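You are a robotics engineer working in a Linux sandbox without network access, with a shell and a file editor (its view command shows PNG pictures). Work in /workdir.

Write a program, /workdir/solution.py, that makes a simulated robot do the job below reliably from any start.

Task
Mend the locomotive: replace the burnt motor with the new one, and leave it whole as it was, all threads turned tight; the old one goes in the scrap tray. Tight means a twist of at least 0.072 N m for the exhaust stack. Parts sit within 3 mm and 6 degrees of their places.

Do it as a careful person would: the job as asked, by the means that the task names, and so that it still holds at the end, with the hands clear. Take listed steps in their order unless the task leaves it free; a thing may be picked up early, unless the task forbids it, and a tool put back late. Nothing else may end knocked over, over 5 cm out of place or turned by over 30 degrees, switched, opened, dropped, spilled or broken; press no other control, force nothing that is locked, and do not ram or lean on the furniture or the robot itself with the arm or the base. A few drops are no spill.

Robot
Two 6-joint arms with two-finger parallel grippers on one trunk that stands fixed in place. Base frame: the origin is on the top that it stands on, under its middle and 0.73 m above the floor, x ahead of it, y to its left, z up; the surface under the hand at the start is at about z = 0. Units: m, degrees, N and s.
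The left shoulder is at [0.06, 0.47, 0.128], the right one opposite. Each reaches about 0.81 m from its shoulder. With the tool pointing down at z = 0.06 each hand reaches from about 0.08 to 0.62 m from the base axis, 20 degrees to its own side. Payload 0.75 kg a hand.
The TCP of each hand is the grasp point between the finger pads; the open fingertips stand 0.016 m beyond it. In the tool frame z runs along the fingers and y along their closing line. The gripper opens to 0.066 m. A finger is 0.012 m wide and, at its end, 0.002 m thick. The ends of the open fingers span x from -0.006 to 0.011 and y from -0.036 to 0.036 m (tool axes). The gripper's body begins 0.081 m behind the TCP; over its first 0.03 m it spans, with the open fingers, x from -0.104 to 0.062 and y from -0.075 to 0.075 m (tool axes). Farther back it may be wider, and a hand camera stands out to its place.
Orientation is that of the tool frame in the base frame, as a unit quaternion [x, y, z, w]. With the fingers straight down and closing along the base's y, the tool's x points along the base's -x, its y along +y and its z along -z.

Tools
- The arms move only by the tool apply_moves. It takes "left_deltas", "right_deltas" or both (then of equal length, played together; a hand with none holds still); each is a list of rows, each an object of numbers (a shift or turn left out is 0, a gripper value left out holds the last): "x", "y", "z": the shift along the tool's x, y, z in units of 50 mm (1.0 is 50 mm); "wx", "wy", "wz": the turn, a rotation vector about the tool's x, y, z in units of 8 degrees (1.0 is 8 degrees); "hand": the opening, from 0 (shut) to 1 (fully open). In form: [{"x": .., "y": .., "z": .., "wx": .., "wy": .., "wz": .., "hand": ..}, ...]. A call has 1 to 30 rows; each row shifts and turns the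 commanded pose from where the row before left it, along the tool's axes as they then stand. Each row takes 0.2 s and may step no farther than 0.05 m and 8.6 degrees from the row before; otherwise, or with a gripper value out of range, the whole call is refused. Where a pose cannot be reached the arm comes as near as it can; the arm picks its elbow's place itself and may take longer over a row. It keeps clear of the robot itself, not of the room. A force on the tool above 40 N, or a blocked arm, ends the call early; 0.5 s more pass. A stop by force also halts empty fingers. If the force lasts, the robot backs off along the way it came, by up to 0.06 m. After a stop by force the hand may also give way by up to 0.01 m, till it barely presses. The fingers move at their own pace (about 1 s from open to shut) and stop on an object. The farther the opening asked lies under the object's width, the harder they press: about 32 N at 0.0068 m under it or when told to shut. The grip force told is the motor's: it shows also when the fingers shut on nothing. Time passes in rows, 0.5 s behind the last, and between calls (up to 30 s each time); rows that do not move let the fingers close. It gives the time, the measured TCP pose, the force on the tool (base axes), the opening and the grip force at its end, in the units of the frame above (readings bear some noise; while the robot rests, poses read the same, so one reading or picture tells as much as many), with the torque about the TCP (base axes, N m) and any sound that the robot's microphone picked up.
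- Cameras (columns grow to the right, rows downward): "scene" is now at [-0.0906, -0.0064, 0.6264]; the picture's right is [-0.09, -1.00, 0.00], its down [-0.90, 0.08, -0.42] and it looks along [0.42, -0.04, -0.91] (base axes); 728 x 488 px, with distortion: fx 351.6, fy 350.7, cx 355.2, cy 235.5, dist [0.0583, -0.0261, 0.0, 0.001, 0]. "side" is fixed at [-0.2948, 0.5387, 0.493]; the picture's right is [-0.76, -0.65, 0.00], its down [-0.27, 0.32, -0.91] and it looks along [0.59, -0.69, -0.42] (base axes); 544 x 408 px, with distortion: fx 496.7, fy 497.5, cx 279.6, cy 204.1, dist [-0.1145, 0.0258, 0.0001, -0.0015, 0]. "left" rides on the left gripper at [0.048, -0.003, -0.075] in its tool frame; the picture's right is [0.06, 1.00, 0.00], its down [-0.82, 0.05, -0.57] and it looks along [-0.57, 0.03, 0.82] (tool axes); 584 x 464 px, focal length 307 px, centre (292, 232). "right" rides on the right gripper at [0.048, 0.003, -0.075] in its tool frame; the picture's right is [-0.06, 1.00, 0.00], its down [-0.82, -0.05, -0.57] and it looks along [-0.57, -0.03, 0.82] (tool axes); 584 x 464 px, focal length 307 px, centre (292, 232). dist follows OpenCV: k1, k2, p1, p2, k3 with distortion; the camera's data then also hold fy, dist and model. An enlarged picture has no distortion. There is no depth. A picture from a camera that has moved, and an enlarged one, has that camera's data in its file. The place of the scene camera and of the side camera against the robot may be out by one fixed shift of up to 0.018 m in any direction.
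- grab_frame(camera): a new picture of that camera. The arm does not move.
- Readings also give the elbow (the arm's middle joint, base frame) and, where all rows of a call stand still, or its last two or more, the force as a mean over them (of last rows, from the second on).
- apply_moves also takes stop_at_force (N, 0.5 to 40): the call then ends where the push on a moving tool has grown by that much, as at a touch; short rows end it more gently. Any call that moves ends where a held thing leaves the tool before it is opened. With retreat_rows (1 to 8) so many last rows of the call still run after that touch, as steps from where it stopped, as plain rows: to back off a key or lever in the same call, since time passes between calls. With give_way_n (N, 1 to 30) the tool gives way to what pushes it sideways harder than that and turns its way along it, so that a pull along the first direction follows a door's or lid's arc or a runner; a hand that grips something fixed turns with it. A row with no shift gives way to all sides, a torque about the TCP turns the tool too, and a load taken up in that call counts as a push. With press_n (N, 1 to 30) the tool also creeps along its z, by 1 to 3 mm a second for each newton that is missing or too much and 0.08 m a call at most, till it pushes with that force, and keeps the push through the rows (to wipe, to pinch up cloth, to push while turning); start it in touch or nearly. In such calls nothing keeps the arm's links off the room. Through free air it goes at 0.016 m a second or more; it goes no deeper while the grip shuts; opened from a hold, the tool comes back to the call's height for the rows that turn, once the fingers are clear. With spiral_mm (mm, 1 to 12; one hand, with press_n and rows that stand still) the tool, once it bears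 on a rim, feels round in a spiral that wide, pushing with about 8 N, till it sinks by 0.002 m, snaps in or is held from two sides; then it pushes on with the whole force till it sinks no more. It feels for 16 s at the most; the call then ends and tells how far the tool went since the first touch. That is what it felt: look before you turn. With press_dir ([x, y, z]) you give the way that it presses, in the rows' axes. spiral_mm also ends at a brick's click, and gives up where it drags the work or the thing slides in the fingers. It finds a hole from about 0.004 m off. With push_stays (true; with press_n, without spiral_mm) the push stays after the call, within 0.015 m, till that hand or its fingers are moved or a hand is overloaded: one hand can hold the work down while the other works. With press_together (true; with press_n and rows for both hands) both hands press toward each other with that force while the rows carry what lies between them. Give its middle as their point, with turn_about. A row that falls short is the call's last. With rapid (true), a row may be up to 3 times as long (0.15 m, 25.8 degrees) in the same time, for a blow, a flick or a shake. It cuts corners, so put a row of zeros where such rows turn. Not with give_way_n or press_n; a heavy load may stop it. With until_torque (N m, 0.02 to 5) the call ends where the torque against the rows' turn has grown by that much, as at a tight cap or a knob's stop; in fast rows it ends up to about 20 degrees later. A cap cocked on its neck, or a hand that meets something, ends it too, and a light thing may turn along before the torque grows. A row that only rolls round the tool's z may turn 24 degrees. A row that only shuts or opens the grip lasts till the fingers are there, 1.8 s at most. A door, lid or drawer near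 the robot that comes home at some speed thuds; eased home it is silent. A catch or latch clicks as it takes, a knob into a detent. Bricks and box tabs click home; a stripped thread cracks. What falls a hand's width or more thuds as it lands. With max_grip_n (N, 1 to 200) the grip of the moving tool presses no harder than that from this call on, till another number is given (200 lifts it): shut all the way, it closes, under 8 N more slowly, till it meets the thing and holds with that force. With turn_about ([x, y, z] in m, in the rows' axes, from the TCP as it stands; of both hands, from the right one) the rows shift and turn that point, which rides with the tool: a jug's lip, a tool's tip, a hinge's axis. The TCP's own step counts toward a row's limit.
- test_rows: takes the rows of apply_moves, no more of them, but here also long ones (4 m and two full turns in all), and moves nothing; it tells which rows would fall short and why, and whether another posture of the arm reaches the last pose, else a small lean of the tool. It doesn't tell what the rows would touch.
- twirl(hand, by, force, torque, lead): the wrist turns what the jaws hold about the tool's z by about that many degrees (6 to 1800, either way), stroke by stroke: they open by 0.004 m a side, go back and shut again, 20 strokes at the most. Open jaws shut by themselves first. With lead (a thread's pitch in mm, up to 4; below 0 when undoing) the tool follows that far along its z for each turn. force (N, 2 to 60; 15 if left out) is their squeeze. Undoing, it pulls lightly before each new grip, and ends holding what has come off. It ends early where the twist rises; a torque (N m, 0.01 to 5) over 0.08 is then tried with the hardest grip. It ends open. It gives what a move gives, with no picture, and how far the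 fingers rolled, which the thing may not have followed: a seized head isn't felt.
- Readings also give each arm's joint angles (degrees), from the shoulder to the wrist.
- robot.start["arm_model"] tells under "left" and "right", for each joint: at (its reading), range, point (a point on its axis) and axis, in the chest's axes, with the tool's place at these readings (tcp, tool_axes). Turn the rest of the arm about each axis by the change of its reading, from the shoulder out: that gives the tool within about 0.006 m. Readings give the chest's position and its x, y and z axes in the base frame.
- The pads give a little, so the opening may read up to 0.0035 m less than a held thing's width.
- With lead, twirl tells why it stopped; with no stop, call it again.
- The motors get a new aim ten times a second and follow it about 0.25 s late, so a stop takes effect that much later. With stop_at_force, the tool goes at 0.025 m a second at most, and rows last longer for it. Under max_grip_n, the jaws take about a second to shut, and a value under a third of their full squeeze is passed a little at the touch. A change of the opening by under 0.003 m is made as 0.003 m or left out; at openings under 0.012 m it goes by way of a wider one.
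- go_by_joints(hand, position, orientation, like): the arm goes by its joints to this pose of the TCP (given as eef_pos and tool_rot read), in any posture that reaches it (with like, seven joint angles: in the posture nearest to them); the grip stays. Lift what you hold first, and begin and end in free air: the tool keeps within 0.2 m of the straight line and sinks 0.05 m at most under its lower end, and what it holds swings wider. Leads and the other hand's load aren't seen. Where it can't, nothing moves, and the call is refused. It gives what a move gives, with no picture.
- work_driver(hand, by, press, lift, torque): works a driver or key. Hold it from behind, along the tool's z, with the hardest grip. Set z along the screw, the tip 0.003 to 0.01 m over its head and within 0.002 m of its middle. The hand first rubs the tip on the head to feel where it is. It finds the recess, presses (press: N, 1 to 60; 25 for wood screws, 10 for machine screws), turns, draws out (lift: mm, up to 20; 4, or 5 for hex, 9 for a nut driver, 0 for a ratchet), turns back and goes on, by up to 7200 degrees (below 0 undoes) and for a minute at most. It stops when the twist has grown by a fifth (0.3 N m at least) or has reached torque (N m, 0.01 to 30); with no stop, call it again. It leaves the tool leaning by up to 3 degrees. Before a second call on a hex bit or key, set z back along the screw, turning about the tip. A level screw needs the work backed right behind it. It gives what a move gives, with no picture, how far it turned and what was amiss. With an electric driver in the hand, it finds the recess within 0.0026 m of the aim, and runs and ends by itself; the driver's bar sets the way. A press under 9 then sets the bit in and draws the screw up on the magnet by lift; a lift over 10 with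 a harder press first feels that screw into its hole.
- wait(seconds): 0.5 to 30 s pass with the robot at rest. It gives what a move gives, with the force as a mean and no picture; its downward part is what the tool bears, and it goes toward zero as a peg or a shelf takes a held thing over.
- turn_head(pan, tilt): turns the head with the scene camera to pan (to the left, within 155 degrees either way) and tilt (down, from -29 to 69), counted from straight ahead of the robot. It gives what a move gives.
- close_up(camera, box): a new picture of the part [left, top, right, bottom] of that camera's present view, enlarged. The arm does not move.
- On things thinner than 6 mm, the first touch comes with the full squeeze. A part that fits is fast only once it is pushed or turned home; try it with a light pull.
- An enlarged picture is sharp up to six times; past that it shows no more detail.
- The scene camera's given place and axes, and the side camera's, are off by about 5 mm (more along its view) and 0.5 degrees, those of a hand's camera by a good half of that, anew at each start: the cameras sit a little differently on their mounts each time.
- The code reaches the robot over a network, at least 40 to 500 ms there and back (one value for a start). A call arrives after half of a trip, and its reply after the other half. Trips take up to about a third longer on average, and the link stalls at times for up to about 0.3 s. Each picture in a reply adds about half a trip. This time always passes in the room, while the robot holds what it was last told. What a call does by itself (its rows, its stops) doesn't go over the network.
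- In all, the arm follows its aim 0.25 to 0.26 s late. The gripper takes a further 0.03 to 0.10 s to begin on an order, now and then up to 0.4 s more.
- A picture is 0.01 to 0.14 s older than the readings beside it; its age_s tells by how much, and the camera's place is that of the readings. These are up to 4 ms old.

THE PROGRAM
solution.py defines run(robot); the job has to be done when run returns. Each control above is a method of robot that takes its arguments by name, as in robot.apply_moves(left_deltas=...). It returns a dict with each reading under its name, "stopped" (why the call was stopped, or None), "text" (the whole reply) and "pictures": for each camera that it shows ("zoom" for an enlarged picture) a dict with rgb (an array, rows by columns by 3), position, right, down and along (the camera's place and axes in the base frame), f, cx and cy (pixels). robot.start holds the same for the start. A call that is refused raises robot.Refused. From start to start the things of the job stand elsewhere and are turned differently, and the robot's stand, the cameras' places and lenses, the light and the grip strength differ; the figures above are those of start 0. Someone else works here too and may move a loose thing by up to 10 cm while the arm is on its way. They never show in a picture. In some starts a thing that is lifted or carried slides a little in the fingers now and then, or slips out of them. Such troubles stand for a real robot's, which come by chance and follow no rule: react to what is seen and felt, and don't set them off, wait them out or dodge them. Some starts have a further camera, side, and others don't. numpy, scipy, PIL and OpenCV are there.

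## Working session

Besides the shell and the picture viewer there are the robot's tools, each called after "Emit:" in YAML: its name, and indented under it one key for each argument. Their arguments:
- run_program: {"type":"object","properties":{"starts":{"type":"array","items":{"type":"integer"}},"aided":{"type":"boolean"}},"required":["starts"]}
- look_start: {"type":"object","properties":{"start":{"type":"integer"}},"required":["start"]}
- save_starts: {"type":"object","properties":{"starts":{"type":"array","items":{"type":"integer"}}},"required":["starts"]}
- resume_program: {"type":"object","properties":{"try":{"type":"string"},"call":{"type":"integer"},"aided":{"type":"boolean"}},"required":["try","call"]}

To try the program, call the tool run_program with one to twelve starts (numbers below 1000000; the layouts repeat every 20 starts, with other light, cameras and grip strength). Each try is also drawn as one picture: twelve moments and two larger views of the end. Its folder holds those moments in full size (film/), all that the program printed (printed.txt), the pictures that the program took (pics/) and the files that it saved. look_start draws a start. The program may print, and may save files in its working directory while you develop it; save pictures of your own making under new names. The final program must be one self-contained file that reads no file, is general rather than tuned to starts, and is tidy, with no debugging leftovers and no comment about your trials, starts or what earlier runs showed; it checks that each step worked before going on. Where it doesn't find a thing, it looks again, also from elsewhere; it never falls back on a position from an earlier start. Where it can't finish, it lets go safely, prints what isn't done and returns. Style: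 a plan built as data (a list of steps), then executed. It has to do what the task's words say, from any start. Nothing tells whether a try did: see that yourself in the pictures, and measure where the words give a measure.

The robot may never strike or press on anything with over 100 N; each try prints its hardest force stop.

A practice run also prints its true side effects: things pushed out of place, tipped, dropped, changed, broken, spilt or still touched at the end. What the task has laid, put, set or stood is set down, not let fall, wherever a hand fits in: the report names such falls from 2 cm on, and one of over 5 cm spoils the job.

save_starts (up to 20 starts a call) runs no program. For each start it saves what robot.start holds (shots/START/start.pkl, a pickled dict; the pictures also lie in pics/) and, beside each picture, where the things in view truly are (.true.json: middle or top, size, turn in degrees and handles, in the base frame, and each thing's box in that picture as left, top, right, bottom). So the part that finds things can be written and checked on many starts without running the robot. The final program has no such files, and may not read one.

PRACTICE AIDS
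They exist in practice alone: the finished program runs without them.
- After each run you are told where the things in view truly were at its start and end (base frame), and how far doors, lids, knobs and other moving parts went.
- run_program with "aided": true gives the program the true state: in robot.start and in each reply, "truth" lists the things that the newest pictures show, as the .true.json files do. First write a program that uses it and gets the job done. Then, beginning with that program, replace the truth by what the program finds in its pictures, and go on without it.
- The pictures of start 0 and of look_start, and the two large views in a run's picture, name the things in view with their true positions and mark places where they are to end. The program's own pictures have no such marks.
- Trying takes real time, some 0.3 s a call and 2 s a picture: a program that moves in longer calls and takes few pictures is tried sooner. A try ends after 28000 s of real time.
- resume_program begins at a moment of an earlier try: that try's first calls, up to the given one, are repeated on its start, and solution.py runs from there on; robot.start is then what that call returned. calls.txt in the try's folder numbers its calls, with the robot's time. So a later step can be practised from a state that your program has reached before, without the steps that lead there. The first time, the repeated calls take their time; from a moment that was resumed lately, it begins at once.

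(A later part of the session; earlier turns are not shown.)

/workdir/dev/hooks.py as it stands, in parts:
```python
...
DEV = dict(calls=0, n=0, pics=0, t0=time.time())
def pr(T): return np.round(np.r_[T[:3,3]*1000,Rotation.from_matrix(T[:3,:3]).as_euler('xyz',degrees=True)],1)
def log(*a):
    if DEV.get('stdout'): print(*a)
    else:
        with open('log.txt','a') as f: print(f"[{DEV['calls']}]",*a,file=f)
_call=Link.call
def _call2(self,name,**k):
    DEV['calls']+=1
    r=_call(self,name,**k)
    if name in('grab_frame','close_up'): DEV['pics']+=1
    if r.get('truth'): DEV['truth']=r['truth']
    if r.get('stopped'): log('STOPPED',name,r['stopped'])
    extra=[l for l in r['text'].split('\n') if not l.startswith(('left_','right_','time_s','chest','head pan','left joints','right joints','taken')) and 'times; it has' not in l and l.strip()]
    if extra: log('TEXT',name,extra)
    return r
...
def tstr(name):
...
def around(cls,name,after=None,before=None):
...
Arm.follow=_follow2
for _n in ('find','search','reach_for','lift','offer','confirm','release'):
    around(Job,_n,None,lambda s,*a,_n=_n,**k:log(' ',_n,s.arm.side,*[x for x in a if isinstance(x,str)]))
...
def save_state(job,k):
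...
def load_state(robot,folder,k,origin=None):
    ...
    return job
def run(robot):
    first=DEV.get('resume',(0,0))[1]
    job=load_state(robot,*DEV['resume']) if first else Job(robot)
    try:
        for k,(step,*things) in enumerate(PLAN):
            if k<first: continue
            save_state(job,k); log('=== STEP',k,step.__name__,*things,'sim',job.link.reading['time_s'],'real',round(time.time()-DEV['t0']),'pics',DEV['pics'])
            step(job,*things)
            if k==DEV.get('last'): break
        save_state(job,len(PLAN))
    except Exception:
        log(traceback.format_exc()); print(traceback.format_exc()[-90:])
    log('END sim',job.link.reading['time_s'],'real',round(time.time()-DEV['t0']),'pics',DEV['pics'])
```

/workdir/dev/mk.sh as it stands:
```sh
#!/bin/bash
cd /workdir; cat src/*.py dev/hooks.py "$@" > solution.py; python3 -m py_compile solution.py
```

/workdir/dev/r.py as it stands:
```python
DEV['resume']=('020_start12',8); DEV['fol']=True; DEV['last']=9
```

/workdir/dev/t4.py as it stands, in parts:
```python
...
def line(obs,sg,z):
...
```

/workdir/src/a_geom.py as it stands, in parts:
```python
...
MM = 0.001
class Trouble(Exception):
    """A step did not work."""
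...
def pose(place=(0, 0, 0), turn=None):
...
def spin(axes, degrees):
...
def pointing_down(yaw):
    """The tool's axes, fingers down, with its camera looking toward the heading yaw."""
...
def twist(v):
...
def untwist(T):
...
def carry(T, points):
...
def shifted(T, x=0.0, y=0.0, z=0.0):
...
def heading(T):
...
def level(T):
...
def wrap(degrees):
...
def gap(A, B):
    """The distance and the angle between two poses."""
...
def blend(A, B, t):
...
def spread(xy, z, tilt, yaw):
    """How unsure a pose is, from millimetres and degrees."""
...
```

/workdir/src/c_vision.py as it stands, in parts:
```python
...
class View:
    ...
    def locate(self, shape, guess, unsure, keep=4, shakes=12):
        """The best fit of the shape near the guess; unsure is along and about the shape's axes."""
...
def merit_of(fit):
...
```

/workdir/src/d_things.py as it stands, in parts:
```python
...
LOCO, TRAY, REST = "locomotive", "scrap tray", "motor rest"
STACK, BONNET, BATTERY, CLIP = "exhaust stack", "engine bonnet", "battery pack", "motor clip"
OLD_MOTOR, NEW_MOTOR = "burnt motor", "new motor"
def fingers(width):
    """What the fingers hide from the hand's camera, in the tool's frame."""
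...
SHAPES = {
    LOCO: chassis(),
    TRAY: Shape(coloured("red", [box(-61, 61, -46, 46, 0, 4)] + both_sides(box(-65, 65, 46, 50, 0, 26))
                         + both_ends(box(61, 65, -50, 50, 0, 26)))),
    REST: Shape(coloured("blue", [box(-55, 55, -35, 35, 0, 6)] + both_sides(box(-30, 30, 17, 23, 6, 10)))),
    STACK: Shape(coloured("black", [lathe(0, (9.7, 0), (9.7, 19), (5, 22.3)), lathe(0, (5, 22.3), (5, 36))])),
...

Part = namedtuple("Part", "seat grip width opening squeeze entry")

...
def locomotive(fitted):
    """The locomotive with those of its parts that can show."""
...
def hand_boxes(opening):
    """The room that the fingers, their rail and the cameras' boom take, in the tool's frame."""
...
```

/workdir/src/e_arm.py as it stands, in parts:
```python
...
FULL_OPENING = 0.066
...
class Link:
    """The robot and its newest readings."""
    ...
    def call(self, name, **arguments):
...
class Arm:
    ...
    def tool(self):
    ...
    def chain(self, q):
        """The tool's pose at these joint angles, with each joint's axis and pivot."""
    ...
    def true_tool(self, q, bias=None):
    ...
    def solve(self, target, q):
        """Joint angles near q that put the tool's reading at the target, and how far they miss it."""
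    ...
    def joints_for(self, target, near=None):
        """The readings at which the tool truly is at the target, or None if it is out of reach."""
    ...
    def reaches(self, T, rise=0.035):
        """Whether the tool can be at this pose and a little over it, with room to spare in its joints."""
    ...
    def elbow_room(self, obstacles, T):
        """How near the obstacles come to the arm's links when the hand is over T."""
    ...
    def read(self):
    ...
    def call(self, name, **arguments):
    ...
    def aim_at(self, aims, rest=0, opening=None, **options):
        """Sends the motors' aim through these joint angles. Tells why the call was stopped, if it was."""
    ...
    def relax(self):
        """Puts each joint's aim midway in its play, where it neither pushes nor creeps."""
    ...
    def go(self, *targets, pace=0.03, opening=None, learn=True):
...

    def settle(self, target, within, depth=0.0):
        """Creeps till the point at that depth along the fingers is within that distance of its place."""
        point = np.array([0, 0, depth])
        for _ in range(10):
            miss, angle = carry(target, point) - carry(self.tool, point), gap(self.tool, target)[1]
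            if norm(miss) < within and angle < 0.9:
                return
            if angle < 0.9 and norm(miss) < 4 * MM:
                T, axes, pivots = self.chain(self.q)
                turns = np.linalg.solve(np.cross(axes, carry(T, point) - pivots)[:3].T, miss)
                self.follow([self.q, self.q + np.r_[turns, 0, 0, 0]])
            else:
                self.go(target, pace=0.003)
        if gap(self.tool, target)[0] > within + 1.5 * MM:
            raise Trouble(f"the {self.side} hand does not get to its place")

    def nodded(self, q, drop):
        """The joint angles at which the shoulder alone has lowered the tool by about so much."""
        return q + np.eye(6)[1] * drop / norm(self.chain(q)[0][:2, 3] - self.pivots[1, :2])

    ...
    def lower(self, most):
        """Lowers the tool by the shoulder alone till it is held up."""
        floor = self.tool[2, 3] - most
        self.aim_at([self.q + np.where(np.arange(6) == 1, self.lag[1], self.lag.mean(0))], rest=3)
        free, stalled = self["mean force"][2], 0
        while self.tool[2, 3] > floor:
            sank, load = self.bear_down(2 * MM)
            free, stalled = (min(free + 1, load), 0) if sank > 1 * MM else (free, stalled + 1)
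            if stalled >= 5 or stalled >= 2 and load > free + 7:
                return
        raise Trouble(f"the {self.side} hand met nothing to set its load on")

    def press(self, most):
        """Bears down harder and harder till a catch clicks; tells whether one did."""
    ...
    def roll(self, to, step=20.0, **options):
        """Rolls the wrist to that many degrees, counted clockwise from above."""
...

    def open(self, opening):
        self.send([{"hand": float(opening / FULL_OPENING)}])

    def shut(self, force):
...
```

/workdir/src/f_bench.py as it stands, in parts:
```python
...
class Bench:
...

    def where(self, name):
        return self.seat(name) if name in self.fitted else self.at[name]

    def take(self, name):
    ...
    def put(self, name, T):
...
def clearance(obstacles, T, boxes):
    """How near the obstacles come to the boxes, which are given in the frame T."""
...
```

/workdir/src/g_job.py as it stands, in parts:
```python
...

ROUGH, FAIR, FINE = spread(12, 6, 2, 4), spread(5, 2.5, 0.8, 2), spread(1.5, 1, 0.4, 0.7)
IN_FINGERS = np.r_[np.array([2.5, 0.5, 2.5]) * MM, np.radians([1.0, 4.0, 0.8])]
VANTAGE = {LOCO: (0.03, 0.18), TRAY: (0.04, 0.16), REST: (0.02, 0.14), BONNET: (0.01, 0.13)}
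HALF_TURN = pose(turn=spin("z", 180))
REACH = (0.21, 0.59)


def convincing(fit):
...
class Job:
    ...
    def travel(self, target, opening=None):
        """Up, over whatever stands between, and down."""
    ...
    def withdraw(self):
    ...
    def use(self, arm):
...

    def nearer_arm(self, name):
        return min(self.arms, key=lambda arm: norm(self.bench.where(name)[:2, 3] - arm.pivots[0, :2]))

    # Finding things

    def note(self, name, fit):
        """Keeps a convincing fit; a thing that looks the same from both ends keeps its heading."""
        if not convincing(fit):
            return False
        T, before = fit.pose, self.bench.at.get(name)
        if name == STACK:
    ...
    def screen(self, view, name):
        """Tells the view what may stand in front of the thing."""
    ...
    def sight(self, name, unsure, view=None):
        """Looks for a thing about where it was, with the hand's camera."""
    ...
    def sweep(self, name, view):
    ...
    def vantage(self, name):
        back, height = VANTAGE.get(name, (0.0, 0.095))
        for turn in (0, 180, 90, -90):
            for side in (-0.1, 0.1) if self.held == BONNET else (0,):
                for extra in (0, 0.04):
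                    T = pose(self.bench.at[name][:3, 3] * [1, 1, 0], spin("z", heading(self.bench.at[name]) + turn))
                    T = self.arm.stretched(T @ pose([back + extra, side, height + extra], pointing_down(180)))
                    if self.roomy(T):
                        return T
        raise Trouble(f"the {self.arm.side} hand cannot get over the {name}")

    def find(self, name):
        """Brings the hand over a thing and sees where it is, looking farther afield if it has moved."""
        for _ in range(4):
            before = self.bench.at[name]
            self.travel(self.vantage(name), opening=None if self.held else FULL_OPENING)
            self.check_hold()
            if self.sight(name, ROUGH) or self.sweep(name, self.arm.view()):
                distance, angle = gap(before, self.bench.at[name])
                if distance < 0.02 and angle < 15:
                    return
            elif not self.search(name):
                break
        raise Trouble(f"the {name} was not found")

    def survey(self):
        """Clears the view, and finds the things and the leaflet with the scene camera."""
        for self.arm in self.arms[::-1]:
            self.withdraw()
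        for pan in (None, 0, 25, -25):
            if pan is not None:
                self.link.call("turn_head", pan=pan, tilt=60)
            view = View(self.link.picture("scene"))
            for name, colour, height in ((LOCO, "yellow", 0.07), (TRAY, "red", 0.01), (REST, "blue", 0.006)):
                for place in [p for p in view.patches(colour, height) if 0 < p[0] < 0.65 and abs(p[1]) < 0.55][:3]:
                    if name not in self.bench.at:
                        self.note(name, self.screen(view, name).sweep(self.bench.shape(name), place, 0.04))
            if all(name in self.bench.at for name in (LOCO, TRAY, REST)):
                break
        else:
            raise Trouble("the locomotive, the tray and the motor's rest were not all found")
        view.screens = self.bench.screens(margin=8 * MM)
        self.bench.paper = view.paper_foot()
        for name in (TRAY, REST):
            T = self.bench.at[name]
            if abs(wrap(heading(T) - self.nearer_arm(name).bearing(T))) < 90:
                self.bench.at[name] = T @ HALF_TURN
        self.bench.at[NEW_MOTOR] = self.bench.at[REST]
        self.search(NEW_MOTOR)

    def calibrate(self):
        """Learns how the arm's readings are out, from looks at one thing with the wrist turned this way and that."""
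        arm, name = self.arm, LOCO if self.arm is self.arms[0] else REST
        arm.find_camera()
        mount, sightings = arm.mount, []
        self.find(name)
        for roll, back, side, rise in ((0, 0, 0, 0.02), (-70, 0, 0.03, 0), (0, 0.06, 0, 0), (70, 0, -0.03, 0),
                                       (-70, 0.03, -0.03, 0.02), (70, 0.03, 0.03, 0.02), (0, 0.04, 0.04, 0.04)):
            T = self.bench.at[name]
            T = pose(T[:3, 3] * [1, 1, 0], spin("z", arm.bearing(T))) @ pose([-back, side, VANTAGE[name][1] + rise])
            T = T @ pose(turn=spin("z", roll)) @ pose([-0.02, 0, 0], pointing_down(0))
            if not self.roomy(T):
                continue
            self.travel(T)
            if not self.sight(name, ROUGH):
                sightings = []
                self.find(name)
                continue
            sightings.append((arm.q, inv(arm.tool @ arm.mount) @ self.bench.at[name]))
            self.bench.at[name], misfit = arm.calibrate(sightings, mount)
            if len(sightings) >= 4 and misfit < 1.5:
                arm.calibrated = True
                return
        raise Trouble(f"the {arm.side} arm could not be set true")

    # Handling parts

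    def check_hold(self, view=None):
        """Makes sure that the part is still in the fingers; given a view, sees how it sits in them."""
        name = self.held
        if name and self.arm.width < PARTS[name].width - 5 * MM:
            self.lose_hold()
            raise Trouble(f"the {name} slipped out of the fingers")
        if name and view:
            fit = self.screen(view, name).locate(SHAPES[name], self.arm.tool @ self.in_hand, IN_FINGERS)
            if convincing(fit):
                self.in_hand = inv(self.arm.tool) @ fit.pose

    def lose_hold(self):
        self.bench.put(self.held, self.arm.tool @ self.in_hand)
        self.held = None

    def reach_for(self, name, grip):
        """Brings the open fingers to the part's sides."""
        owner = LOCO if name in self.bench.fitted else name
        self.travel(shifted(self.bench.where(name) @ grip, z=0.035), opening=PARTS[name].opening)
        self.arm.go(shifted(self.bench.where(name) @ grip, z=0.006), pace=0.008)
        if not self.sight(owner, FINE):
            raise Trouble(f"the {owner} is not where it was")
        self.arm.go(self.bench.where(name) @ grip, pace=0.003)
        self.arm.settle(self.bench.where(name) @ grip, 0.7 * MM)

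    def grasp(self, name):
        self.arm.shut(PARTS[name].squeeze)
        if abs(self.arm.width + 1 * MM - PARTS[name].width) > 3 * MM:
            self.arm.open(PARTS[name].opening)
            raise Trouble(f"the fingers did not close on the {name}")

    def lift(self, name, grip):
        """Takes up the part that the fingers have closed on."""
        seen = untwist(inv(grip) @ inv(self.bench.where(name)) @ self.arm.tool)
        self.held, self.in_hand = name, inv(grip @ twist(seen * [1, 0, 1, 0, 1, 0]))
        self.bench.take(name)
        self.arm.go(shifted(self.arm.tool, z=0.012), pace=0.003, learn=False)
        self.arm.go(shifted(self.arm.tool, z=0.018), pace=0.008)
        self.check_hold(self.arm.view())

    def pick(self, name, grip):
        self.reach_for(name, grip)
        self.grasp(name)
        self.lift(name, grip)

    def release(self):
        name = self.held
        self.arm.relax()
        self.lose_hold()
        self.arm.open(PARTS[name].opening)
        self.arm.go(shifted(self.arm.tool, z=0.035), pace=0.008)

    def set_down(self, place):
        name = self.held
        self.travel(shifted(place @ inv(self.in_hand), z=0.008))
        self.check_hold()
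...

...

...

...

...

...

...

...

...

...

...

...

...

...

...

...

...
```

```bash
cd /workdir; python3 - <<'E'
p='src/e_arm.py'; s=open(p).read()
a=s.index('    def settle('); b=s.index('    def nodded(')
s=s[:a]+'''    def settle(self, target, within, depth=0.0):
        """Creeps till the point at that depth along the fingers is within that distance of its place."""
        point = np.array([0, 0, depth])
        for _ in range(14):
            miss, angle = carry(target, point) - carry(self.tool, point), gap(self.tool, target)[1]
            if angle > 1.0 or norm(miss) > 5 * MM:
                self.go(target, pace=0.003)
            elif norm(miss[:2]) > within or abs(miss[2]) > within + 0.8 * MM:
                T, axes, pivots = self.chain(self.q)
                turns = np.linalg.solve(np.cross(axes, carry(T, point) - pivots)[:3].T, miss)
                self.aim_at([self.aim + np.r_[0.7 * turns, 0, 0, 0]])
            else:
                return
        if norm(miss[:2]) > within + 1.5 * MM:
            raise Trouble(f"the {self.side} hand does not get to its place")

'''+s[b:]
s=s.replace('''        self.aim_at([self.q + np.where(np.arange(6) == 1, self.lag[1], self.lag.mean(0))], rest=3)
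''','''        self.aim_at([np.where(np.arange(6) == 1, self.q + self.lag[1], self.aim)], rest=3)
''')
a=s.index('    def open(')
s=s[:a]+'''    def wring(self, enough, least):
        """Rolls on by small steps till the twist is enough; tells whether it has at least come to the least."""
        twists = [0.0, 0.0]
        for to in np.arange(np.degrees(self.aim[5]) * self.sense + 3, 170, 3)[:14]:
            self.roll(to)
            twists.append(self["torque"][2])
            if min(twists[-2:]) > enough:
                return True
        return np.mean(twists[-4:]) > least

'''+s[a:]
open(p,'w').write(s)

p='src/d_things.py'; s=open(p).read()
a=s.index('Part = namedtuple('); b=s.index('@cache')
s=s[:a]+'''Part = namedtuple("Part", "seat grip width opening squeeze entry leeway")


def part(seat, grip, width, opening, squeeze, entry, leeway=(6, 5, 6, 6)):
    """Where a part sits in the locomotive, how it is held, how far over its seat it meets its guides,
    and how far it may be out of place in the fingers."""
    return Part(pose(np.array(seat) * MM), pose(np.array(grip) * MM, pointing_down(180)),
                width * MM, opening * MM, squeeze, entry * MM, spread(*leeway))


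PARTS = {
    STACK: part(seat=(68, 0, 92), grip=(0, 0, 21), width=19.4, opening=32, squeeze=30, entry=6, leeway=(1.8, 5, 2.5, 90)),
    BONNET: part(seat=(26, 0, 38), grip=(-2, 0, 44), width=56, opening=66, squeeze=22, entry=9),
    BATTERY: part(seat=(22, 0, 64), grip=(-3, 0, 22), width=32, opening=48, squeeze=20, entry=4.5),
    CLIP: part(seat=(22, 0, 38), grip=(-3, 0, 32), width=45, opening=60, squeeze=28, entry=8),
    OLD_MOTOR: part(seat=(22, 0, 38), grip=(-3, 0, 25.5), width=28, opening=40, squeeze=22, entry=6.4),
    NEW_MOTOR: part(seat=(22, 0, 38), grip=(-3, 0, 25.5), width=28, opening=40, squeeze=22, entry=6.4),
}
THREAD_LENGTH = 5 * MM


'''+s[b:]
open(p,'w').write(s)

p='src/f_bench.py'; s=open(p).read()
s=s.replace('''    def where(self, name):
''','''    def owner(self, name):
        return LOCO if name in self.fitted else name

    def where(self, name):
''')
open(p,'w').write(s)

p='src/g_job.py'; s=open(p).read()
s=s.replace('''ROUGH, FAIR, FINE = spread(12, 6, 2, 4), spread(5, 2.5, 0.8, 2), spread(1.5, 1, 0.4, 0.7)
IN_FINGERS = np.r_[np.array([2.5, 0.5, 2.5]) * MM, np.radians([1.0, 4.0, 0.8])]
''','''WILD, ROUGH, FINE = spread(12, 6, 2, 4), spread(10, 3.5, 1, 4), spread(1.5, 1, 0.4, 0.7)
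IN_FINGERS = np.r_[np.array([2.5, 0.5, 2.5]) * MM, np.radians([1.0, 4.0, 0.8])]
SLID = IN_FINGERS * [3, 1, 3, 1, 4, 1]
''')
s=s.replace('''REACH = (0.21, 0.59)
''','''REACH = (0.21, 0.59)
SWING = 150
''')
s=s.replace('''    def nearer_arm(self, name):
        return min(self.arms, key=lambda arm: norm(self.bench.where(name)[:2, 3] - arm.pivots[0, :2]))
''','''    def nearer_arm(self, name):
        return min(self.arms, key=lambda arm: norm(self.bench.where(name)[:2, 3] - arm.pivots[0, :2]))

    def worker(self):
        """The arm that reaches every seat of the locomotive."""
        for arm in self.arms:
            if all(arm.reaches(self.bench.seat(name) @ part.grip) for name, part in PARTS.items()):
                return arm
        raise Trouble("neither hand reaches all of the locomotive")
''')
s=s.replace('''T = pose(self.bench.at[name][:3, 3] * [1, 1, 0], spin("z", heading(self.bench.at[name]) + turn))''','''T = pose(self.bench.at[name][:3, 3], spin("z", heading(self.bench.at[name]) + turn))''')
s=s.replace('''            if self.sight(name, ROUGH) or self.sweep(name, self.arm.view()):''','''            if self.sight(name, ROUGH if self.arm.calibrated else WILD) or self.sweep(name, self.arm.view()):''')
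s=s.replace('''            if not self.sight(name, ROUGH):
                sightings''','''            if not self.sight(name, WILD):
                sightings''')
a=s.index('    # Handling parts')
s=s[:a]+'''    # Handling parts

    def check_hold(self, view=None):
        """Makes sure that the part is still in the fingers; given a view, sees how it sits in them."""
        name = self.held
        if name and self.arm.width < PARTS[name].width - 5 * MM:
            raise Trouble(f"the {name} slipped out of the fingers")
        if name and view:
            self.screen(view, name)
            fits = [view.locate(SHAPES[name], self.arm.tool @ self.in_hand, unsure) for unsure in (IN_FINGERS, SLID)]
            fit = fits[merit_of(fits[1]) > merit_of(fits[0]) + 0.05]
            if not convincing(fit):
                raise Trouble(f"the {name} does not show in the fingers")
            self.in_hand = inv(self.arm.tool) @ fit.pose

    def well_held(self):
        part = PARTS[self.held]
        return (abs(untwist(self.in_hand @ part.grip)) < part.leeway).all()

    def hold(self, name, grip):
        """Notes that the fingers have the part; they square it across their closing line."""
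        seen = untwist(inv(grip) @ inv(self.bench.where(name)) @ self.arm.tool)
        self.held, self.in_hand = name, inv(grip @ twist(seen * [1, 0, 1, 0, 1, 0]))
        self.bench.take(name)

    def lose_hold(self):
        self.bench.put(self.held, self.arm.tool @ self.in_hand)
        self.held = None

    def over_seat(self):
        """How far the held part is over its seat."""
        return (inv(self.bench.seat(self.held)) @ self.arm.tool @ self.in_hand)[2, 3]

    def choose(self, name, first):
        """An arm and a grip that can take the part as it lies: that arm and the usual grip, if they can."""
        part, obstacles = PARTS[name], self.bench.obstacles(but=self.bench.owner(name))
        obstacles = obstacles[obstacles[:, 2] > 0.012]
        grips = [pose(turn=spin("z", turn)) @ part.grip for turn in (range(0, 360, 30) if name == STACK else (0, 180))]
        for arm in sorted(self.arms, key=lambda arm: arm is not first):
            for grip in grips:
                T = self.bench.where(name) @ grip
                if arm.reaches(T) and clearance(obstacles, T, hand_boxes(part.opening)) > 2 * MM:
                    return arm, grip
        raise Trouble(f"neither hand can get at the {name}")

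    def reach_for(self, name, grip):
        """Brings the open fingers to the part's sides."""
        owner = self.bench.owner(name)
        self.travel(shifted(self.bench.where(name) @ grip, z=0.033), opening=PARTS[name].opening)
        if not self.sight(owner, FINE):
            raise Trouble(f"the {owner} is not where it was")
        self.arm.go(self.bench.where(name) @ grip, pace=0.005)
        self.arm.settle(self.bench.where(name) @ grip, (0.5 if name == STACK else 0.9) * MM)

    def grasp(self, name):
        self.arm.shut(PARTS[name].squeeze)
        if abs(self.arm.width + 1 * MM - PARTS[name].width) > 3 * MM:
            raise Trouble(f"the fingers did not close on the {name}")

    def lift(self):
        self.arm.go(shifted(self.arm.tool, z=0.012), pace=0.003, learn=False)
        self.arm.go(shifted(self.arm.tool, z=0.018), pace=0.008)
        self.check_hold(self.arm.view())

    def pick(self, name, first):
        """Takes a part up, with that arm if it can."""
        arm, _ = self.choose(name, first)
        self.use(arm)
        self.find(self.bench.owner(name))
        arm, grip = self.choose(name, first)
        if arm is not self.arm:
            raise Trouble(f"the {name} has moved out of the {self.arm.side} hand's reach")
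        if name == STACK:
            self.bench.at[name], grip = self.bench.at[name] @ grip @ inv(PARTS[name].grip), PARTS[name].grip
        self.reach_for(name, grip)
        self.grasp(name)
        self.hold(name, grip)
        self.lift()

    def fetch(self, name, arm):
        """Gets a part well into that arm's hand, if need be by putting it down and taking it anew."""
        for _ in range(3):
            if self.held != name:
                self.pick(name, arm)
            if self.arm is arm and self.well_held():
                return
            self.park(arm)
        raise Trouble(f"the {name} does not come to sit well in the {arm.side} hand")

    def release(self):
        name = self.held
        self.arm.relax()
        self.lose_hold()
        self.arm.open(PARTS[name].opening)
        self.arm.go(shifted(self.arm.tool, z=0.035), pace=0.008)

    def set_down(self, place):
        self.travel(shifted(place @ inv(self.in_hand), z=0.006))
        self.check_hold()
        self.arm.lower(0.025)
        self.release()

    def free_spot(self, name, taker):
        """A clear place on the table for the held part, near at hand, where that arm can take it again."""
        obstacles, here, grip = self.bench.obstacles(), self.arm.tool, inv(self.in_hand)
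        hands = [(self.arm, grip), (taker, PARTS[name].grip)]
        boxes, spots = hand_boxes(PARTS[name].opening), []
        for x, y in product(np.arange(0.02, 0.55, 0.015), np.arange(-0.44, 0.45, 0.015)):
            spans = [norm([x, y] - arm.pivots[0, :2]) for arm, _ in hands]
            if REACH[0] < min(spans) and max(spans) < REACH[1]:
                cost = norm([x, y] - here[:2, 3]) + 3 * max(0, max(spans) - 0.48)
                spots += [(cost + 0.0005 * abs(wrap(yaw + heading(grip) - heading(here))), x, y, yaw)
                          for yaw in range(0, 360, 30)]

        def rooms(T):
            yield clearance(obstacles, T, [SHAPES[name].corners]) - 0.008
            for arm, hold in hands:
                yield clearance(obstacles, T @ hold, boxes)
                yield arm.elbow_room(obstacles, T)
            high = [shifted(A, z=0.17 - A[2, 3]) for A in (here, T @ grip)]
            for t in (0.5, 0.75, 1):
                yield clearance(obstacles, blend(*high, t), boxes)
            yield float(all(arm.reaches(T @ hold) for arm, hold in hands))

        best, most = None, 0.008
        for _, x, y, yaw in sorted(spots):
            T = pose([x, y, 0], spin("z", yaw))
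            if all(room > most for room in rooms(T)):
                best, most = T, min(rooms(T))
                if most > 0.027:
                    break
        if best is None:
            raise Trouble(f"there is no room to put the {name} down")
        return best

    def park(self, taker):
        self.set_down(self.free_spot(self.held, taker))

    def offer(self, rests_at=0.0):
        """Lowers the held part by sight till it rests that far over its seat."""
        arm, name = self.arm, self.held
        entry = PARTS[name].entry

        def at_height(height):
            return self.bench.seat(name) @ pose([0, 0, height]) @ inv(self.in_hand)

        def hover():
            return arm.true_tool(arm.nodded(arm.joints_for(at_height(entry - 1 * MM), arm.q), -4.5 * MM))

        def look():
            view = arm.view()
            self.check_hold(view)
            if not self.well_held():
                raise Trouble(f"the {name} has slid in the fingers")
            if not self.sight(LOCO, FINE, view):
                raise Trouble("the locomotive is not where it was")

        self.find(LOCO)
        if name == BONNET:
            self.travel(at_height(0.09) @ pose([0.003, 0, 0]))
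            arm.settle(at_height(0.09) @ pose([0.003, 0, 0]), 1.5 * MM)
            arm.go(at_height(0.047) @ pose([0.003, 0, 0]), pace=0.006)
            look()
            arm.settle(at_height(0.036), 1 * MM, 0.04)
        else:
            self.travel(at_height(0.03))
            look()
        for _ in range(3):
            arm.go(hover(), pace=0.005)
            look()
            arm.settle(hover(), 0.5 * MM, self.in_hand[2, 3])
            arm.lower(entry + 0.012)
            if self.over_seat() < rests_at + 2.2 * MM:
                return
        raise Trouble(f"the {name} does not go into its seat")

    def confirm(self, name):
        """Sees whether the part sits where it belongs in the locomotive."""
        self.bench.put(name, self.bench.seat(name))
        self.travel(self.vantage(LOCO), opening=FULL_OPENING)
        view = self.arm.view(carry(self.bench.at[LOCO], SHAPES[LOCO].corners))
        if not self.sight(LOCO, FINE, view):
            raise Trouble("the locomotive is not where it was")
        self.bench.put(name, self.bench.seat(name))
        if not self.sight(name, spread(1.5, 2, 2, 2), view):
            raise Trouble(f"the {name} does not show at its place")
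        distance, angle = gap(self.bench.seat(name), self.bench.at[name])
        if distance > 2.5 * MM or angle > 4:
            raise Trouble(f"the {name} does not sit right")
        self.bench.fit(name)

    def regrip(self, name, roll, rise):
        """Opens round a part that is so far up its thread, rolls the wrist to that angle and shuts again."""
        arm, seat = self.arm, self.bench.seat(name)
        arm.open(PARTS[name].opening)
        arm.roll(roll)
        arm.settle(seat @ pose([0, 0, rise], spin("z", heading(arm.tool) - heading(seat) - 180)) @ HALF_TURN @ PARTS[name].grip, 1.2 * MM)
        self.grasp(name)

    def comes_off(self, name):
        """Pulls lightly at the unscrewed part, and sees whether the locomotive stays behind."""
        arm, start = self.arm, self.arm.tool
        self.bench.put(name, start @ inv(PARTS[name].grip))
        self.hold(name, PARTS[name].grip)
        arm.go(shifted(start, z=0.007), pace=0.002, learn=False)
        stand = self.bench.at[LOCO]
        free = self.sight(LOCO, spread(1.5, 3, 1, 0.7)) and self.over_seat() > THREAD_LENGTH + 3 * MM
        self.bench.at[LOCO] = stand
        if not free:
            arm.go(start, pace=0.002, learn=False)
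            self.held = None
            self.bench.fit(name)
        return free

    # The steps

    def bring_near(self, name):
        worker = self.worker()
        if not self.held and self.choose(name, worker)[0] is not worker:
            self.pick(name, worker)
        if self.held:
            self.park(worker)

    def unscrew(self, name):
        if name in self.bench.fitted:
            self.use(self.worker())
            self.find(LOCO)
            self.reach_for(name, PARTS[name].grip)
            for stroke in range(12):
                self.regrip(name, SWING, min(stroke / 6, 1) * THREAD_LENGTH)
                self.arm.roll(-SWING)
                if stroke >= 6 and self.comes_off(name):
                    break
            else:
                raise Trouble(f"the {name} does not come off")
            self.lift()
        self.lay_aside(name)

    def lay_aside(self, name):
        if name in self.bench.fitted:
            self.pick(name, self.worker())
        if self.held:
            self.park(self.worker())

    def scrap(self, name):
        def berth():
            return level(self.bench.at[TRAY]) @ pose([0.007, 0, 0.004])

        arm = next((arm for arm in self.arms if arm.reaches(berth() @ PARTS[name].grip)), self.nearer_arm(TRAY))
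        self.fetch(name, arm)
        self.find(TRAY)
        self.set_down(berth())
        self.find(name)
        if (abs((inv(berth()) @ self.bench.at[name])[:3, 3]) > [0.03, 0.025, 0.008]).any():
            raise Trouble(f"the {name} does not lie in the tray")

    def fit(self, name):
        self.fetch(name, self.worker())
        self.offer()
        if name == CLIP and not self.arm.press(34):
            raise Trouble(f"the {name} does not click home")
        self.release()
        self.confirm(name)

    def screw_on(self, name):
        if name in self.bench.fitted:
            self.unscrew(name)
        self.fetch(name, self.worker())
        self.offer(THREAD_LENGTH)
        arm, idle = self.arm, [0.04]
        arm.roll(-SWING, step=12)
        arm.roll(SWING, step=12)
        arm.relax()
        self.held = None
        self.bench.fit(name)
        for stroke in range(12):
            self.regrip(name, -SWING, max(1 - (stroke + 1) / 6, 0) * THREAD_LENGTH)
            if not arm.roll(SWING - 25, step=11, until_torque=0.05):
                idle.append(arm["torque"][2])
            elif arm.wring(np.median(idle) + 0.12, np.median(idle) + 0.09):
                break
        else:
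            raise Trouble(f"the {name} does not come tight")
        arm.open(PARTS[name].opening)
        try:
            self.confirm(name)
        finally:
            self.bench.fit(name)

    def stand_clear(self):
        for self.arm in self.arms[::-1]:
            self.withdraw()

    # When something goes wrong

    def recover(self):
        """Notes a part that is lost, and lets go of anything that is not being carried."""
        self.arm.call("wait", seconds=1)
        if self.held and self.arm.width < PARTS[self.held].width - 5 * MM:
            name = self.held
            self.lose_hold()
            self.bench.at[name] = level(shifted(self.bench.at[name], z=-self.bench.at[name][2, 3]))
        if not self.held:
            self.arm.relax()
            self.arm.open(min(FULL_OPENING, self.arm.width + 0.014))

    def give_up(self):
        """Puts down what is held and takes the hands away, as far as that can be done."""
        for action in (self.recover, lambda: self.held and self.park(self.arm), self.stand_clear):
            try:
                action()
            except Trouble as trouble:
                print(f"While stopping, {trouble}.")


PLAN = [
    ("find the things", Job.survey),
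    ("put the new motor within reach", Job.bring_near, NEW_MOTOR),
    ("unscrew the exhaust stack", Job.unscrew, STACK),
    ("lift off the bonnet", Job.lay_aside, BONNET),
    ("lift out the battery pack", Job.lay_aside, BATTERY),
    ("pull off the motor clip", Job.lay_aside, CLIP),
    ("put the burnt motor in the scrap tray", Job.scrap, OLD_MOTOR),
    ("fit the new motor", Job.fit, NEW_MOTOR),
    ("press the motor clip home", Job.fit, CLIP),
    ("fit the battery pack", Job.fit, BATTERY),
    ("fit the bonnet", Job.fit, BONNET),
    ("screw the exhaust stack on tight", Job.screw_on, STACK),
    ("take the hands away", Job.stand_clear),
]
TRIES = 5


def attempt(job, title, step, *things):
    for tried in range(TRIES):
        try:
            if tried:
                job.recover()
            step(job, *things)
            return True
        except Trouble as trouble:
            print(f"Trying to {title}: {trouble}.")
    return False


def run(robot):
    job = Job(robot)
    for done, entry in enumerate(PLAN):
        if not attempt(job, *entry):
            job.give_up()
            print("Not done: " + "; ".join(title for title, *_ in PLAN[done:]) + ".")
            return
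    print("The locomotive is mended.")
'''
s=s.replace('''        for self.arm in self.arms[::-1]:
            self.withdraw()
        for pan in''','''        self.stand_clear()
        for pan in''')
s=s.replace('''pose([0, 0, rise], spin("z", heading(arm.tool) - heading(seat) - 180)) @ HALF_TURN @ PARTS[name].grip''','''pose([0, 0, rise], spin("z", heading(arm.tool) - heading(seat))) @ PARTS[name].grip''')
open(p,'w').write(s)

p='dev/hooks.py'; s=open(p).read()
a=s.index('def run(robot):')
s=s[:a]+'''_print=print
def print(*a,**k):
    if not DEV.get('quiet') or not DEV.get('stdout'):
        if DEV.get('inrun'): log('PRINT',*a)
    _print(*a,**k)
around(Arm,'roll',lambda s,r,n,to,**k:log('   roll',round(to),r,'q6',s['joint angles'][6],'Tq',s['torque'][2],'Fz',s['ft_force'][2],(s.tool[:3,3]*1000).round(1),tstr(STACK)))
around(Job,'over_seat',lambda s,r,n:log('   over_seat',round(r*1000,1),pr(inv(s.bench.seat(s.held))@s.arm.tool@s.in_hand)))
around(Job,'well_held',lambda s,r,n:r or log('   NOT well held',pr(s.in_hand@PARTS[s.held].grip)))
def run(robot):
    DEV['inrun']=True
    first=DEV.get('resume',(0,0))[1]
    job=load_state(robot,*DEV['resume']) if first else Job(robot)
    try:
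        for k,entry in enumerate(PLAN):
            if k<first: continue
            save_state(job,k); log('=== STEP',k,entry[0],'sim',job.link.reading['time_s'],'real',round(time.time()-DEV['t0']),'pics',DEV['pics'])
            if not attempt(job,*entry):
                print('GAVE UP at',entry[0]); break
            if k==DEV.get('last'): save_state(job,k+1); break
        else: print('DONE')
    except Exception:
        log(traceback.format_exc()); print(traceback.format_exc()[-200:])
    log('END sim',job.link.reading['time_s'],'real',round(time.time()-DEV['t0']),'pics',DEV['pics'])
'''
s=s.replace("for _n in ('find','search','reach_for','lift','offer','confirm','release'):","for _n in ('find','search','reach_for','lift','offer','confirm','release','recover'):")
s=s.replace("""_call=Link.call
""","""_call=Link.call
def watch(things):
    for t in things:
        if 'centre' in t:
            was=DEV.setdefault('seen',{}).get(t['name']); DEV['seen'][t['name']]=t
            if was and t['name'] in('diesel locomotive','scrap tray','motor rest','locomotive leaflet') and (norm(np.subtract(was['centre'],t['centre']))>0.003 or abs(wrap(was['yaw']-t['yaw']))>2): log('MOVED',t['name'],was['centre'],was['yaw'],'->',t['centre'],t['yaw'],t['tilt'])
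""")
s=s.replace("    if r.get('truth'): DEV['truth']=r['truth']\n","    if r.get('truth'): DEV['truth']=r['truth']; watch(r['truth'])\n")
s=s.replace("'taken'))","'taken','mean force'))")
open(p,'w').write(s)
E
echo "DEV['resume']=('020_start12',8)" > dev/r.py; dev/mk.sh dev/r.py
```

```text
(no output)
```

Emit:
resume_program:
  try: "020_start12"
  call: 275
  aided: true

```text
start 12: the program crashed; ended at 482 s after 1 calls; force stops 0; side effects: none; picture: runs/024_start12/film.png
truly, at the start (base frame, m): diesel locomotive middle [0.234, -0.039, 0.056], turned -114.0 degrees; new motor middle [0.306, 0.227, 0.017], turned -90.0 degrees; engine bonnet middle [0.223, -0.063, 0.065], turned -114.0 degrees; exhaust stack middle [0.206, -0.101, 0.11], turned -114.0 degrees; scrap tray top [0.294, -0.304, 0.004], turned -112.0 degrees; scrap tray middle [0.294, -0.304, 0.013], turned -112.0 degrees; motor rest middle [0.306, 0.22, 0.005], turned -90.0 degrees; locomotive leaflet middle [0.624, -0.107, 0.133], turned -88.0 degrees
truly, at the end (base frame, m): diesel locomotive middle [0.234, -0.039, 0.056], turned -115.0 degrees; new motor middle [0.228, -0.053, 0.049], turned -115.0 degrees; battery pack middle [0.072, -0.142, 0.008], turned -120.0 degrees; engine bonnet middle [0.324, -0.123, 0.027], turned -120.0 degrees; motor clip middle [0.174, -0.291, 0.015], turned -120.0 degrees; exhaust stack middle [0.147, -0.201, 0.018], turned 163.0 degrees; burnt motor middle [0.296, -0.296, 0.015], turned -112.0 degrees; scrap tray top [0.294, -0.304, 0.004], turned -112.0 degrees; scrap tray middle [0.294, -0.304, 0.013], turned -112.0 degrees; motor rest middle [0.306, 0.22, 0.005], turned -90.0 degrees; locomotive leaflet middle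 [0.624, -0.107, 0.133], turned -88.0 degrees
ion.py", line 1467, in log
    with open('log.txt','a') as f: print(f"[{DEV['calls']}]",*a,file=f)
                                   ~~~~~^^^^^^^^^^^^^^^^^^^^^^^^^^^^^^^
  File "solution.py", line 1569, in print
    if DEV.get('inrun'): log('PRINT',*a)
                         ~~~^^^^^^^^^^^^
  File "solution.py", line 1467, in log
    with open('log.txt','a') as f: print(f"[{DEV['calls']}]",*a,file=f)
                                   ~~~~~^^^^^^^^^^^^^^^^^^^^^^^^^^^^^^^
  File "solution.py", line 1569, in print
    if DEV.get('inrun'): log('PRINT',*a)
                         ~~~^^^^^^^^^^^^
  File "solution.py", line 1467, in log
    with open('log.txt','a') as f: print(f"[{DEV['calls']}]",*a,file=f)
                                   ~~~~~^^^^^^^^^^^^^^^^^^^^^^^^^^^^^^^
  File "solution.py", line 1569, in print
    if DEV.get('inrun'): log('PRINT',*a)
                         ~~~^^^^^^^^^^^^
  File "solution.py", line 1467, in log
    with open('log.txt','a') as f: print(f"[{DEV['calls']}]",*a,file=f)
                                   ~~~~~^^^^^^^^^^^^^^^^^^^^^^^^^^^^^^^
  File "solution.py", line 1569, in print
    if DEV.get('inrun'): log('PRINT',*a)
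                         ~~~^^^^^^^^^^^^
  File "solution.py", line 1467, in log
    with open('log.txt','a') as f: print(f"[{DEV['calls']}]",*a,file=f)
                                   ~~~~~^^^^^^^^^^^^^^^^^^^^^^^^^^^^^^^
  File "solution.py", line 1569, in print
    if DEV.get('inrun'): log('PRINT',*a)
                         ~~~^^^^^^^^^^^^
  File "solution.py", line 1467, in log
    with open('log.txt','a') as f: print(f"[{DEV['calls']}]",*a,file=f)
                                   ~~~~~^^^^^^^^^^^^^^^^^^^^^^^^^^^^^^^
  File "solution.py", line 1569, in print
    if DEV.get('inrun'): log('PRINT',*a)
                         ~~~^^^^^^^^^^^^
  File "solution.py", line 1467, in log
    with open('log.txt','a') as f: print(f"[{DEV['calls']}]",*a,file=f)
                                   ~~~~~^^^^^^^^^^^^^^^^^^^^^^^^^^^^^^^
  File "solution.py", line 1569, in print
    if DEV.get('inrun'): log('PRINT',*a)
                         ~~~^^^^^^^^^^^^
  File "solution.py", line 1467, in log
    with open('log.txt','a') as f: print(f"[{DEV['calls']}]",*a,file=f)
                                   ~~~~~^^^^^^^^^^^^^^^^^^^^^^^^^^^^^^^
  File "solution.py", line 1569, in print
    if DEV.get('inrun'): log('PRINT',*a)
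                         ~~~^^^^^^^^^^^^
RecursionError: maximum recursion depth exceeded
```

```bash
cd /workdir; cut -c1-190 runs/024_start12/log.txt
```

```text
(no output)
```

```bash
cd /workdir; python3 - <<'E'
p='dev/hooks.py'; s=open(p).read()
s=s.replace('''def log(*a):
    if DEV.get('stdout'): print(*a)
    else:
        with open('log.txt','a') as f: print(f"[{DEV['calls']}]",*a,file=f)''','''_print=print
def log(*a):
    if DEV.get('stdout'): _print(*a)
    else:
        with open('log.txt','a') as f: _print(f"[{DEV['calls']}]",*a,file=f)''')
s=s.replace('''_print=print
def print(*a,**k):
    if not DEV.get('quiet') or not DEV.get('stdout'):
        if DEV.get('inrun'): log('PRINT',*a)
''','''def print(*a,**k):
    if DEV.get('inrun'): log('PRINT',*a)
''')
open(p,'w').write(s)
E
dev/mk.sh dev/r.py
```

```text
(no output)
```

Emit:
resume_program:
  try: "020_start12"
  call: 275
  aided: true

```text
start 12: the program ran to its end; ended at 508 s after 18 calls; force stops 0; side effects: gd carrier is still touched; picture: runs/025_start12/film.png
truly, at the start (base frame, m): diesel locomotive middle [0.234, -0.039, 0.056], turned -114.0 degrees; new motor middle [0.306, 0.227, 0.017], turned -90.0 degrees; engine bonnet middle [0.223, -0.063, 0.065], turned -114.0 degrees; exhaust stack middle [0.206, -0.101, 0.11], turned -114.0 degrees; scrap tray top [0.294, -0.304, 0.004], turned -112.0 degrees; scrap tray middle [0.294, -0.304, 0.013], turned -112.0 degrees; motor rest middle [0.306, 0.22, 0.005], turned -90.0 degrees; locomotive leaflet middle [0.624, -0.107, 0.133], turned -88.0 degrees
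truly, at the end (base frame, m): diesel locomotive middle [0.234, -0.039, 0.056], turned -115.0 degrees; new motor middle [0.228, -0.053, 0.049], turned -115.0 degrees; battery pack middle [0.072, -0.142, 0.008], turned -120.0 degrees; engine bonnet middle [0.324, -0.123, 0.027], turned -120.0 degrees; motor clip middle [0.173, -0.288, 0.048], turned -120.0 degrees; exhaust stack middle [0.147, -0.201, 0.018], turned 163.0 degrees; burnt motor middle [0.296, -0.296, 0.015], turned -112.0 degrees; scrap tray middle [0.294, -0.304, 0.013], turned -112.0 degrees; motor rest middle [0.306, 0.22, 0.005], turned -90.0 degrees
check_hold
    fit = fits[merit_of(fits[1]) > merit_of(fits[0]) + 0.05]
          ~~~~^^^^^^^^^^^^^^^^^^^^^^^^^^^^^^^^^^^^^^^^^^^^^^
TypeError: list indices must be integers or slices, not numpy.bool
```

```bash
cd /workdir; cut -c1-190 runs/025_start12/log.txt
```

```text
[276] === STEP 8 press the motor clip home sim 482.0 real 2 pics 0
[276]   find right motor clip
[278]    L001 l clip s=0.70 c=0.93 v=0.81 d=[-0.9 -0.1  0.2 -0.   0.2 -0.1] T[ 174 -291   15]y-120t0
[278]   reach_for right motor clip
[280]    L002 l clip s=0.78 c=0.88 v=0.81 d=[-0.1  0.1  0.1  0.  -0.   0.1] T[ 174 -291   15]y-120t0
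[289]    settle 8 [ 0.3  0.  -0.5 -0.1 -0.4 -0.1]
[290]    shut 0.0442 25.9
[290]   lift right
[293]    L003 l clip s=0.84 c=0.71 v=0.79 d=[-0.3  0.1 -0.2  0.1  0.1  0.1] T[ 173 -288   48]y-120t1
[293]    L004 l clip s=0.84 c=0.71 v=0.79 d=[-0.3  0.1 -0.2  0.1  0.1  0.1] T[ 173 -288   48]y-120t1
[293] Traceback (most recent call last):
  File "solution.py", line 1581, in run
    if not attempt(job,*entry):
           ~~~~~~~^^^^^^^^^^^^
  File "solution.py", line 1442, in attempt
    step(job, *things)
    ~~~~^^^^^^^^^^^^^^
  File "solution.py", line 1361, in fit
    self.fetch(name, self.worker())
    ~~~~~~~~~~^^^^^^^^^^^^^^^^^^^^^
  File "solution.py", line 1187, in fetch
    self.pick(name, arm)
    ~~~~~~~~~^^^^^^^^^^^
  File "solution.py", line 1181, in pick
    self.lift()
    ~~~~~~~~~^^
  File "solution.py", line 1529, in f
    r=f0(self,*a,**k)
  File "solution.py", line 1166, in lift
    self.check_hold(self.arm.view())
    ~~~~~~~~~~~~~~~^^^^^^^^^^^^^^^^^
  File "solution.py", line 1114, in check_hold
    fit = fits[merit_of(fits[1]) > merit_of(fits[0]) + 0.05]
          ~~~~^^^^^^^^^^^^^^^^^^^^^^^^^^^^^^^^^^^^^^^^^^^^^^
TypeError: list indices must be integers or slices, not numpy.bool

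[293] PRINT check_hold
    fit = fits[merit_of(fits[1]) > merit_of(fits[0]) + 0.05]
          ~~~~^^^^^^^^^^^^^^^^^^^^^^^^^^^^^^^^^^^^^^^^^^^^^^
TypeError: list indices must be integers or slices, not numpy.bool

[293] END sim 507.3 real 29 pics 3
```

```bash
cd /workdir; python3 - <<'E'
p='src/g_job.py'; s=open(p).read()
s=s.replace('''            fits = [view.locate(SHAPES[name], self.arm.tool @ self.in_hand, unsure) for unsure in (IN_FINGERS, SLID)]
            fit = fits[merit_of(fits[1]) > merit_of(fits[0]) + 0.05]
''','''            near, far = (view.locate(SHAPES[name], self.arm.tool @ self.in_hand, unsure) for unsure in (IN_FINGERS, SLID))
            fit = far if merit_of(far) > merit_of(near) + 0.05 else near
''')
open(p,'w').write(s)
E
dev/mk.sh dev/r.py
```

```text
(no output)
```

Emit:
resume_program:
  try: "020_start12"
  call: 275
  aided: true

```text
start 12: the program ran to its end; ended at 640 s after 80 calls; force stops 0; side effects: gd carrier is still touched; picture: runs/026_start12/film.png
truly, at the start (base frame, m): diesel locomotive middle [0.234, -0.039, 0.056], turned -114.0 degrees; new motor middle [0.306, 0.227, 0.017], turned -90.0 degrees; engine bonnet middle [0.223, -0.063, 0.065], turned -114.0 degrees; exhaust stack middle [0.206, -0.101, 0.11], turned -114.0 degrees; scrap tray top [0.294, -0.304, 0.004], turned -112.0 degrees; scrap tray middle [0.294, -0.304, 0.013], turned -112.0 degrees; motor rest middle [0.306, 0.22, 0.005], turned -90.0 degrees; locomotive leaflet middle [0.624, -0.107, 0.133], turned -88.0 degrees
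truly, at the end (base frame, m): diesel locomotive middle [0.3, -0.392, 0.228], turned -162.0 degrees; new motor middle [0.289, -0.397, 0.237], turned -162.0 degrees; battery pack middle [0.072, -0.142, 0.008], turned -120.0 degrees; engine bonnet middle [0.337, -0.134, 0.027], turned -109.0 degrees; motor clip middle [0.288, -0.396, 0.246], turned -161.0 degrees; exhaust stack middle [0.147, -0.201, 0.018], turned 163.0 degrees; burnt motor middle [0.296, -0.296, 0.015], turned -112.0 degrees; scrap tray top [0.294, -0.304, 0.004], turned -112.0 degrees; scrap tray middle [0.294, -0.304, 0.013], turned -112.0 degrees; motor rest middle [0.306, 0.22, 0.005], turned -90.0 degrees
Trying to press the motor clip home: the motor clip does not click home.
Trying to press the motor clip home: the locomotive was not found.
Trying to press the motor clip home: the locomotive was not found.
Trying to press the motor clip home: the locomotive was not found.
Trying to press the motor clip home: the locomotive was not found.
GAVE UP at press the motor clip home
```

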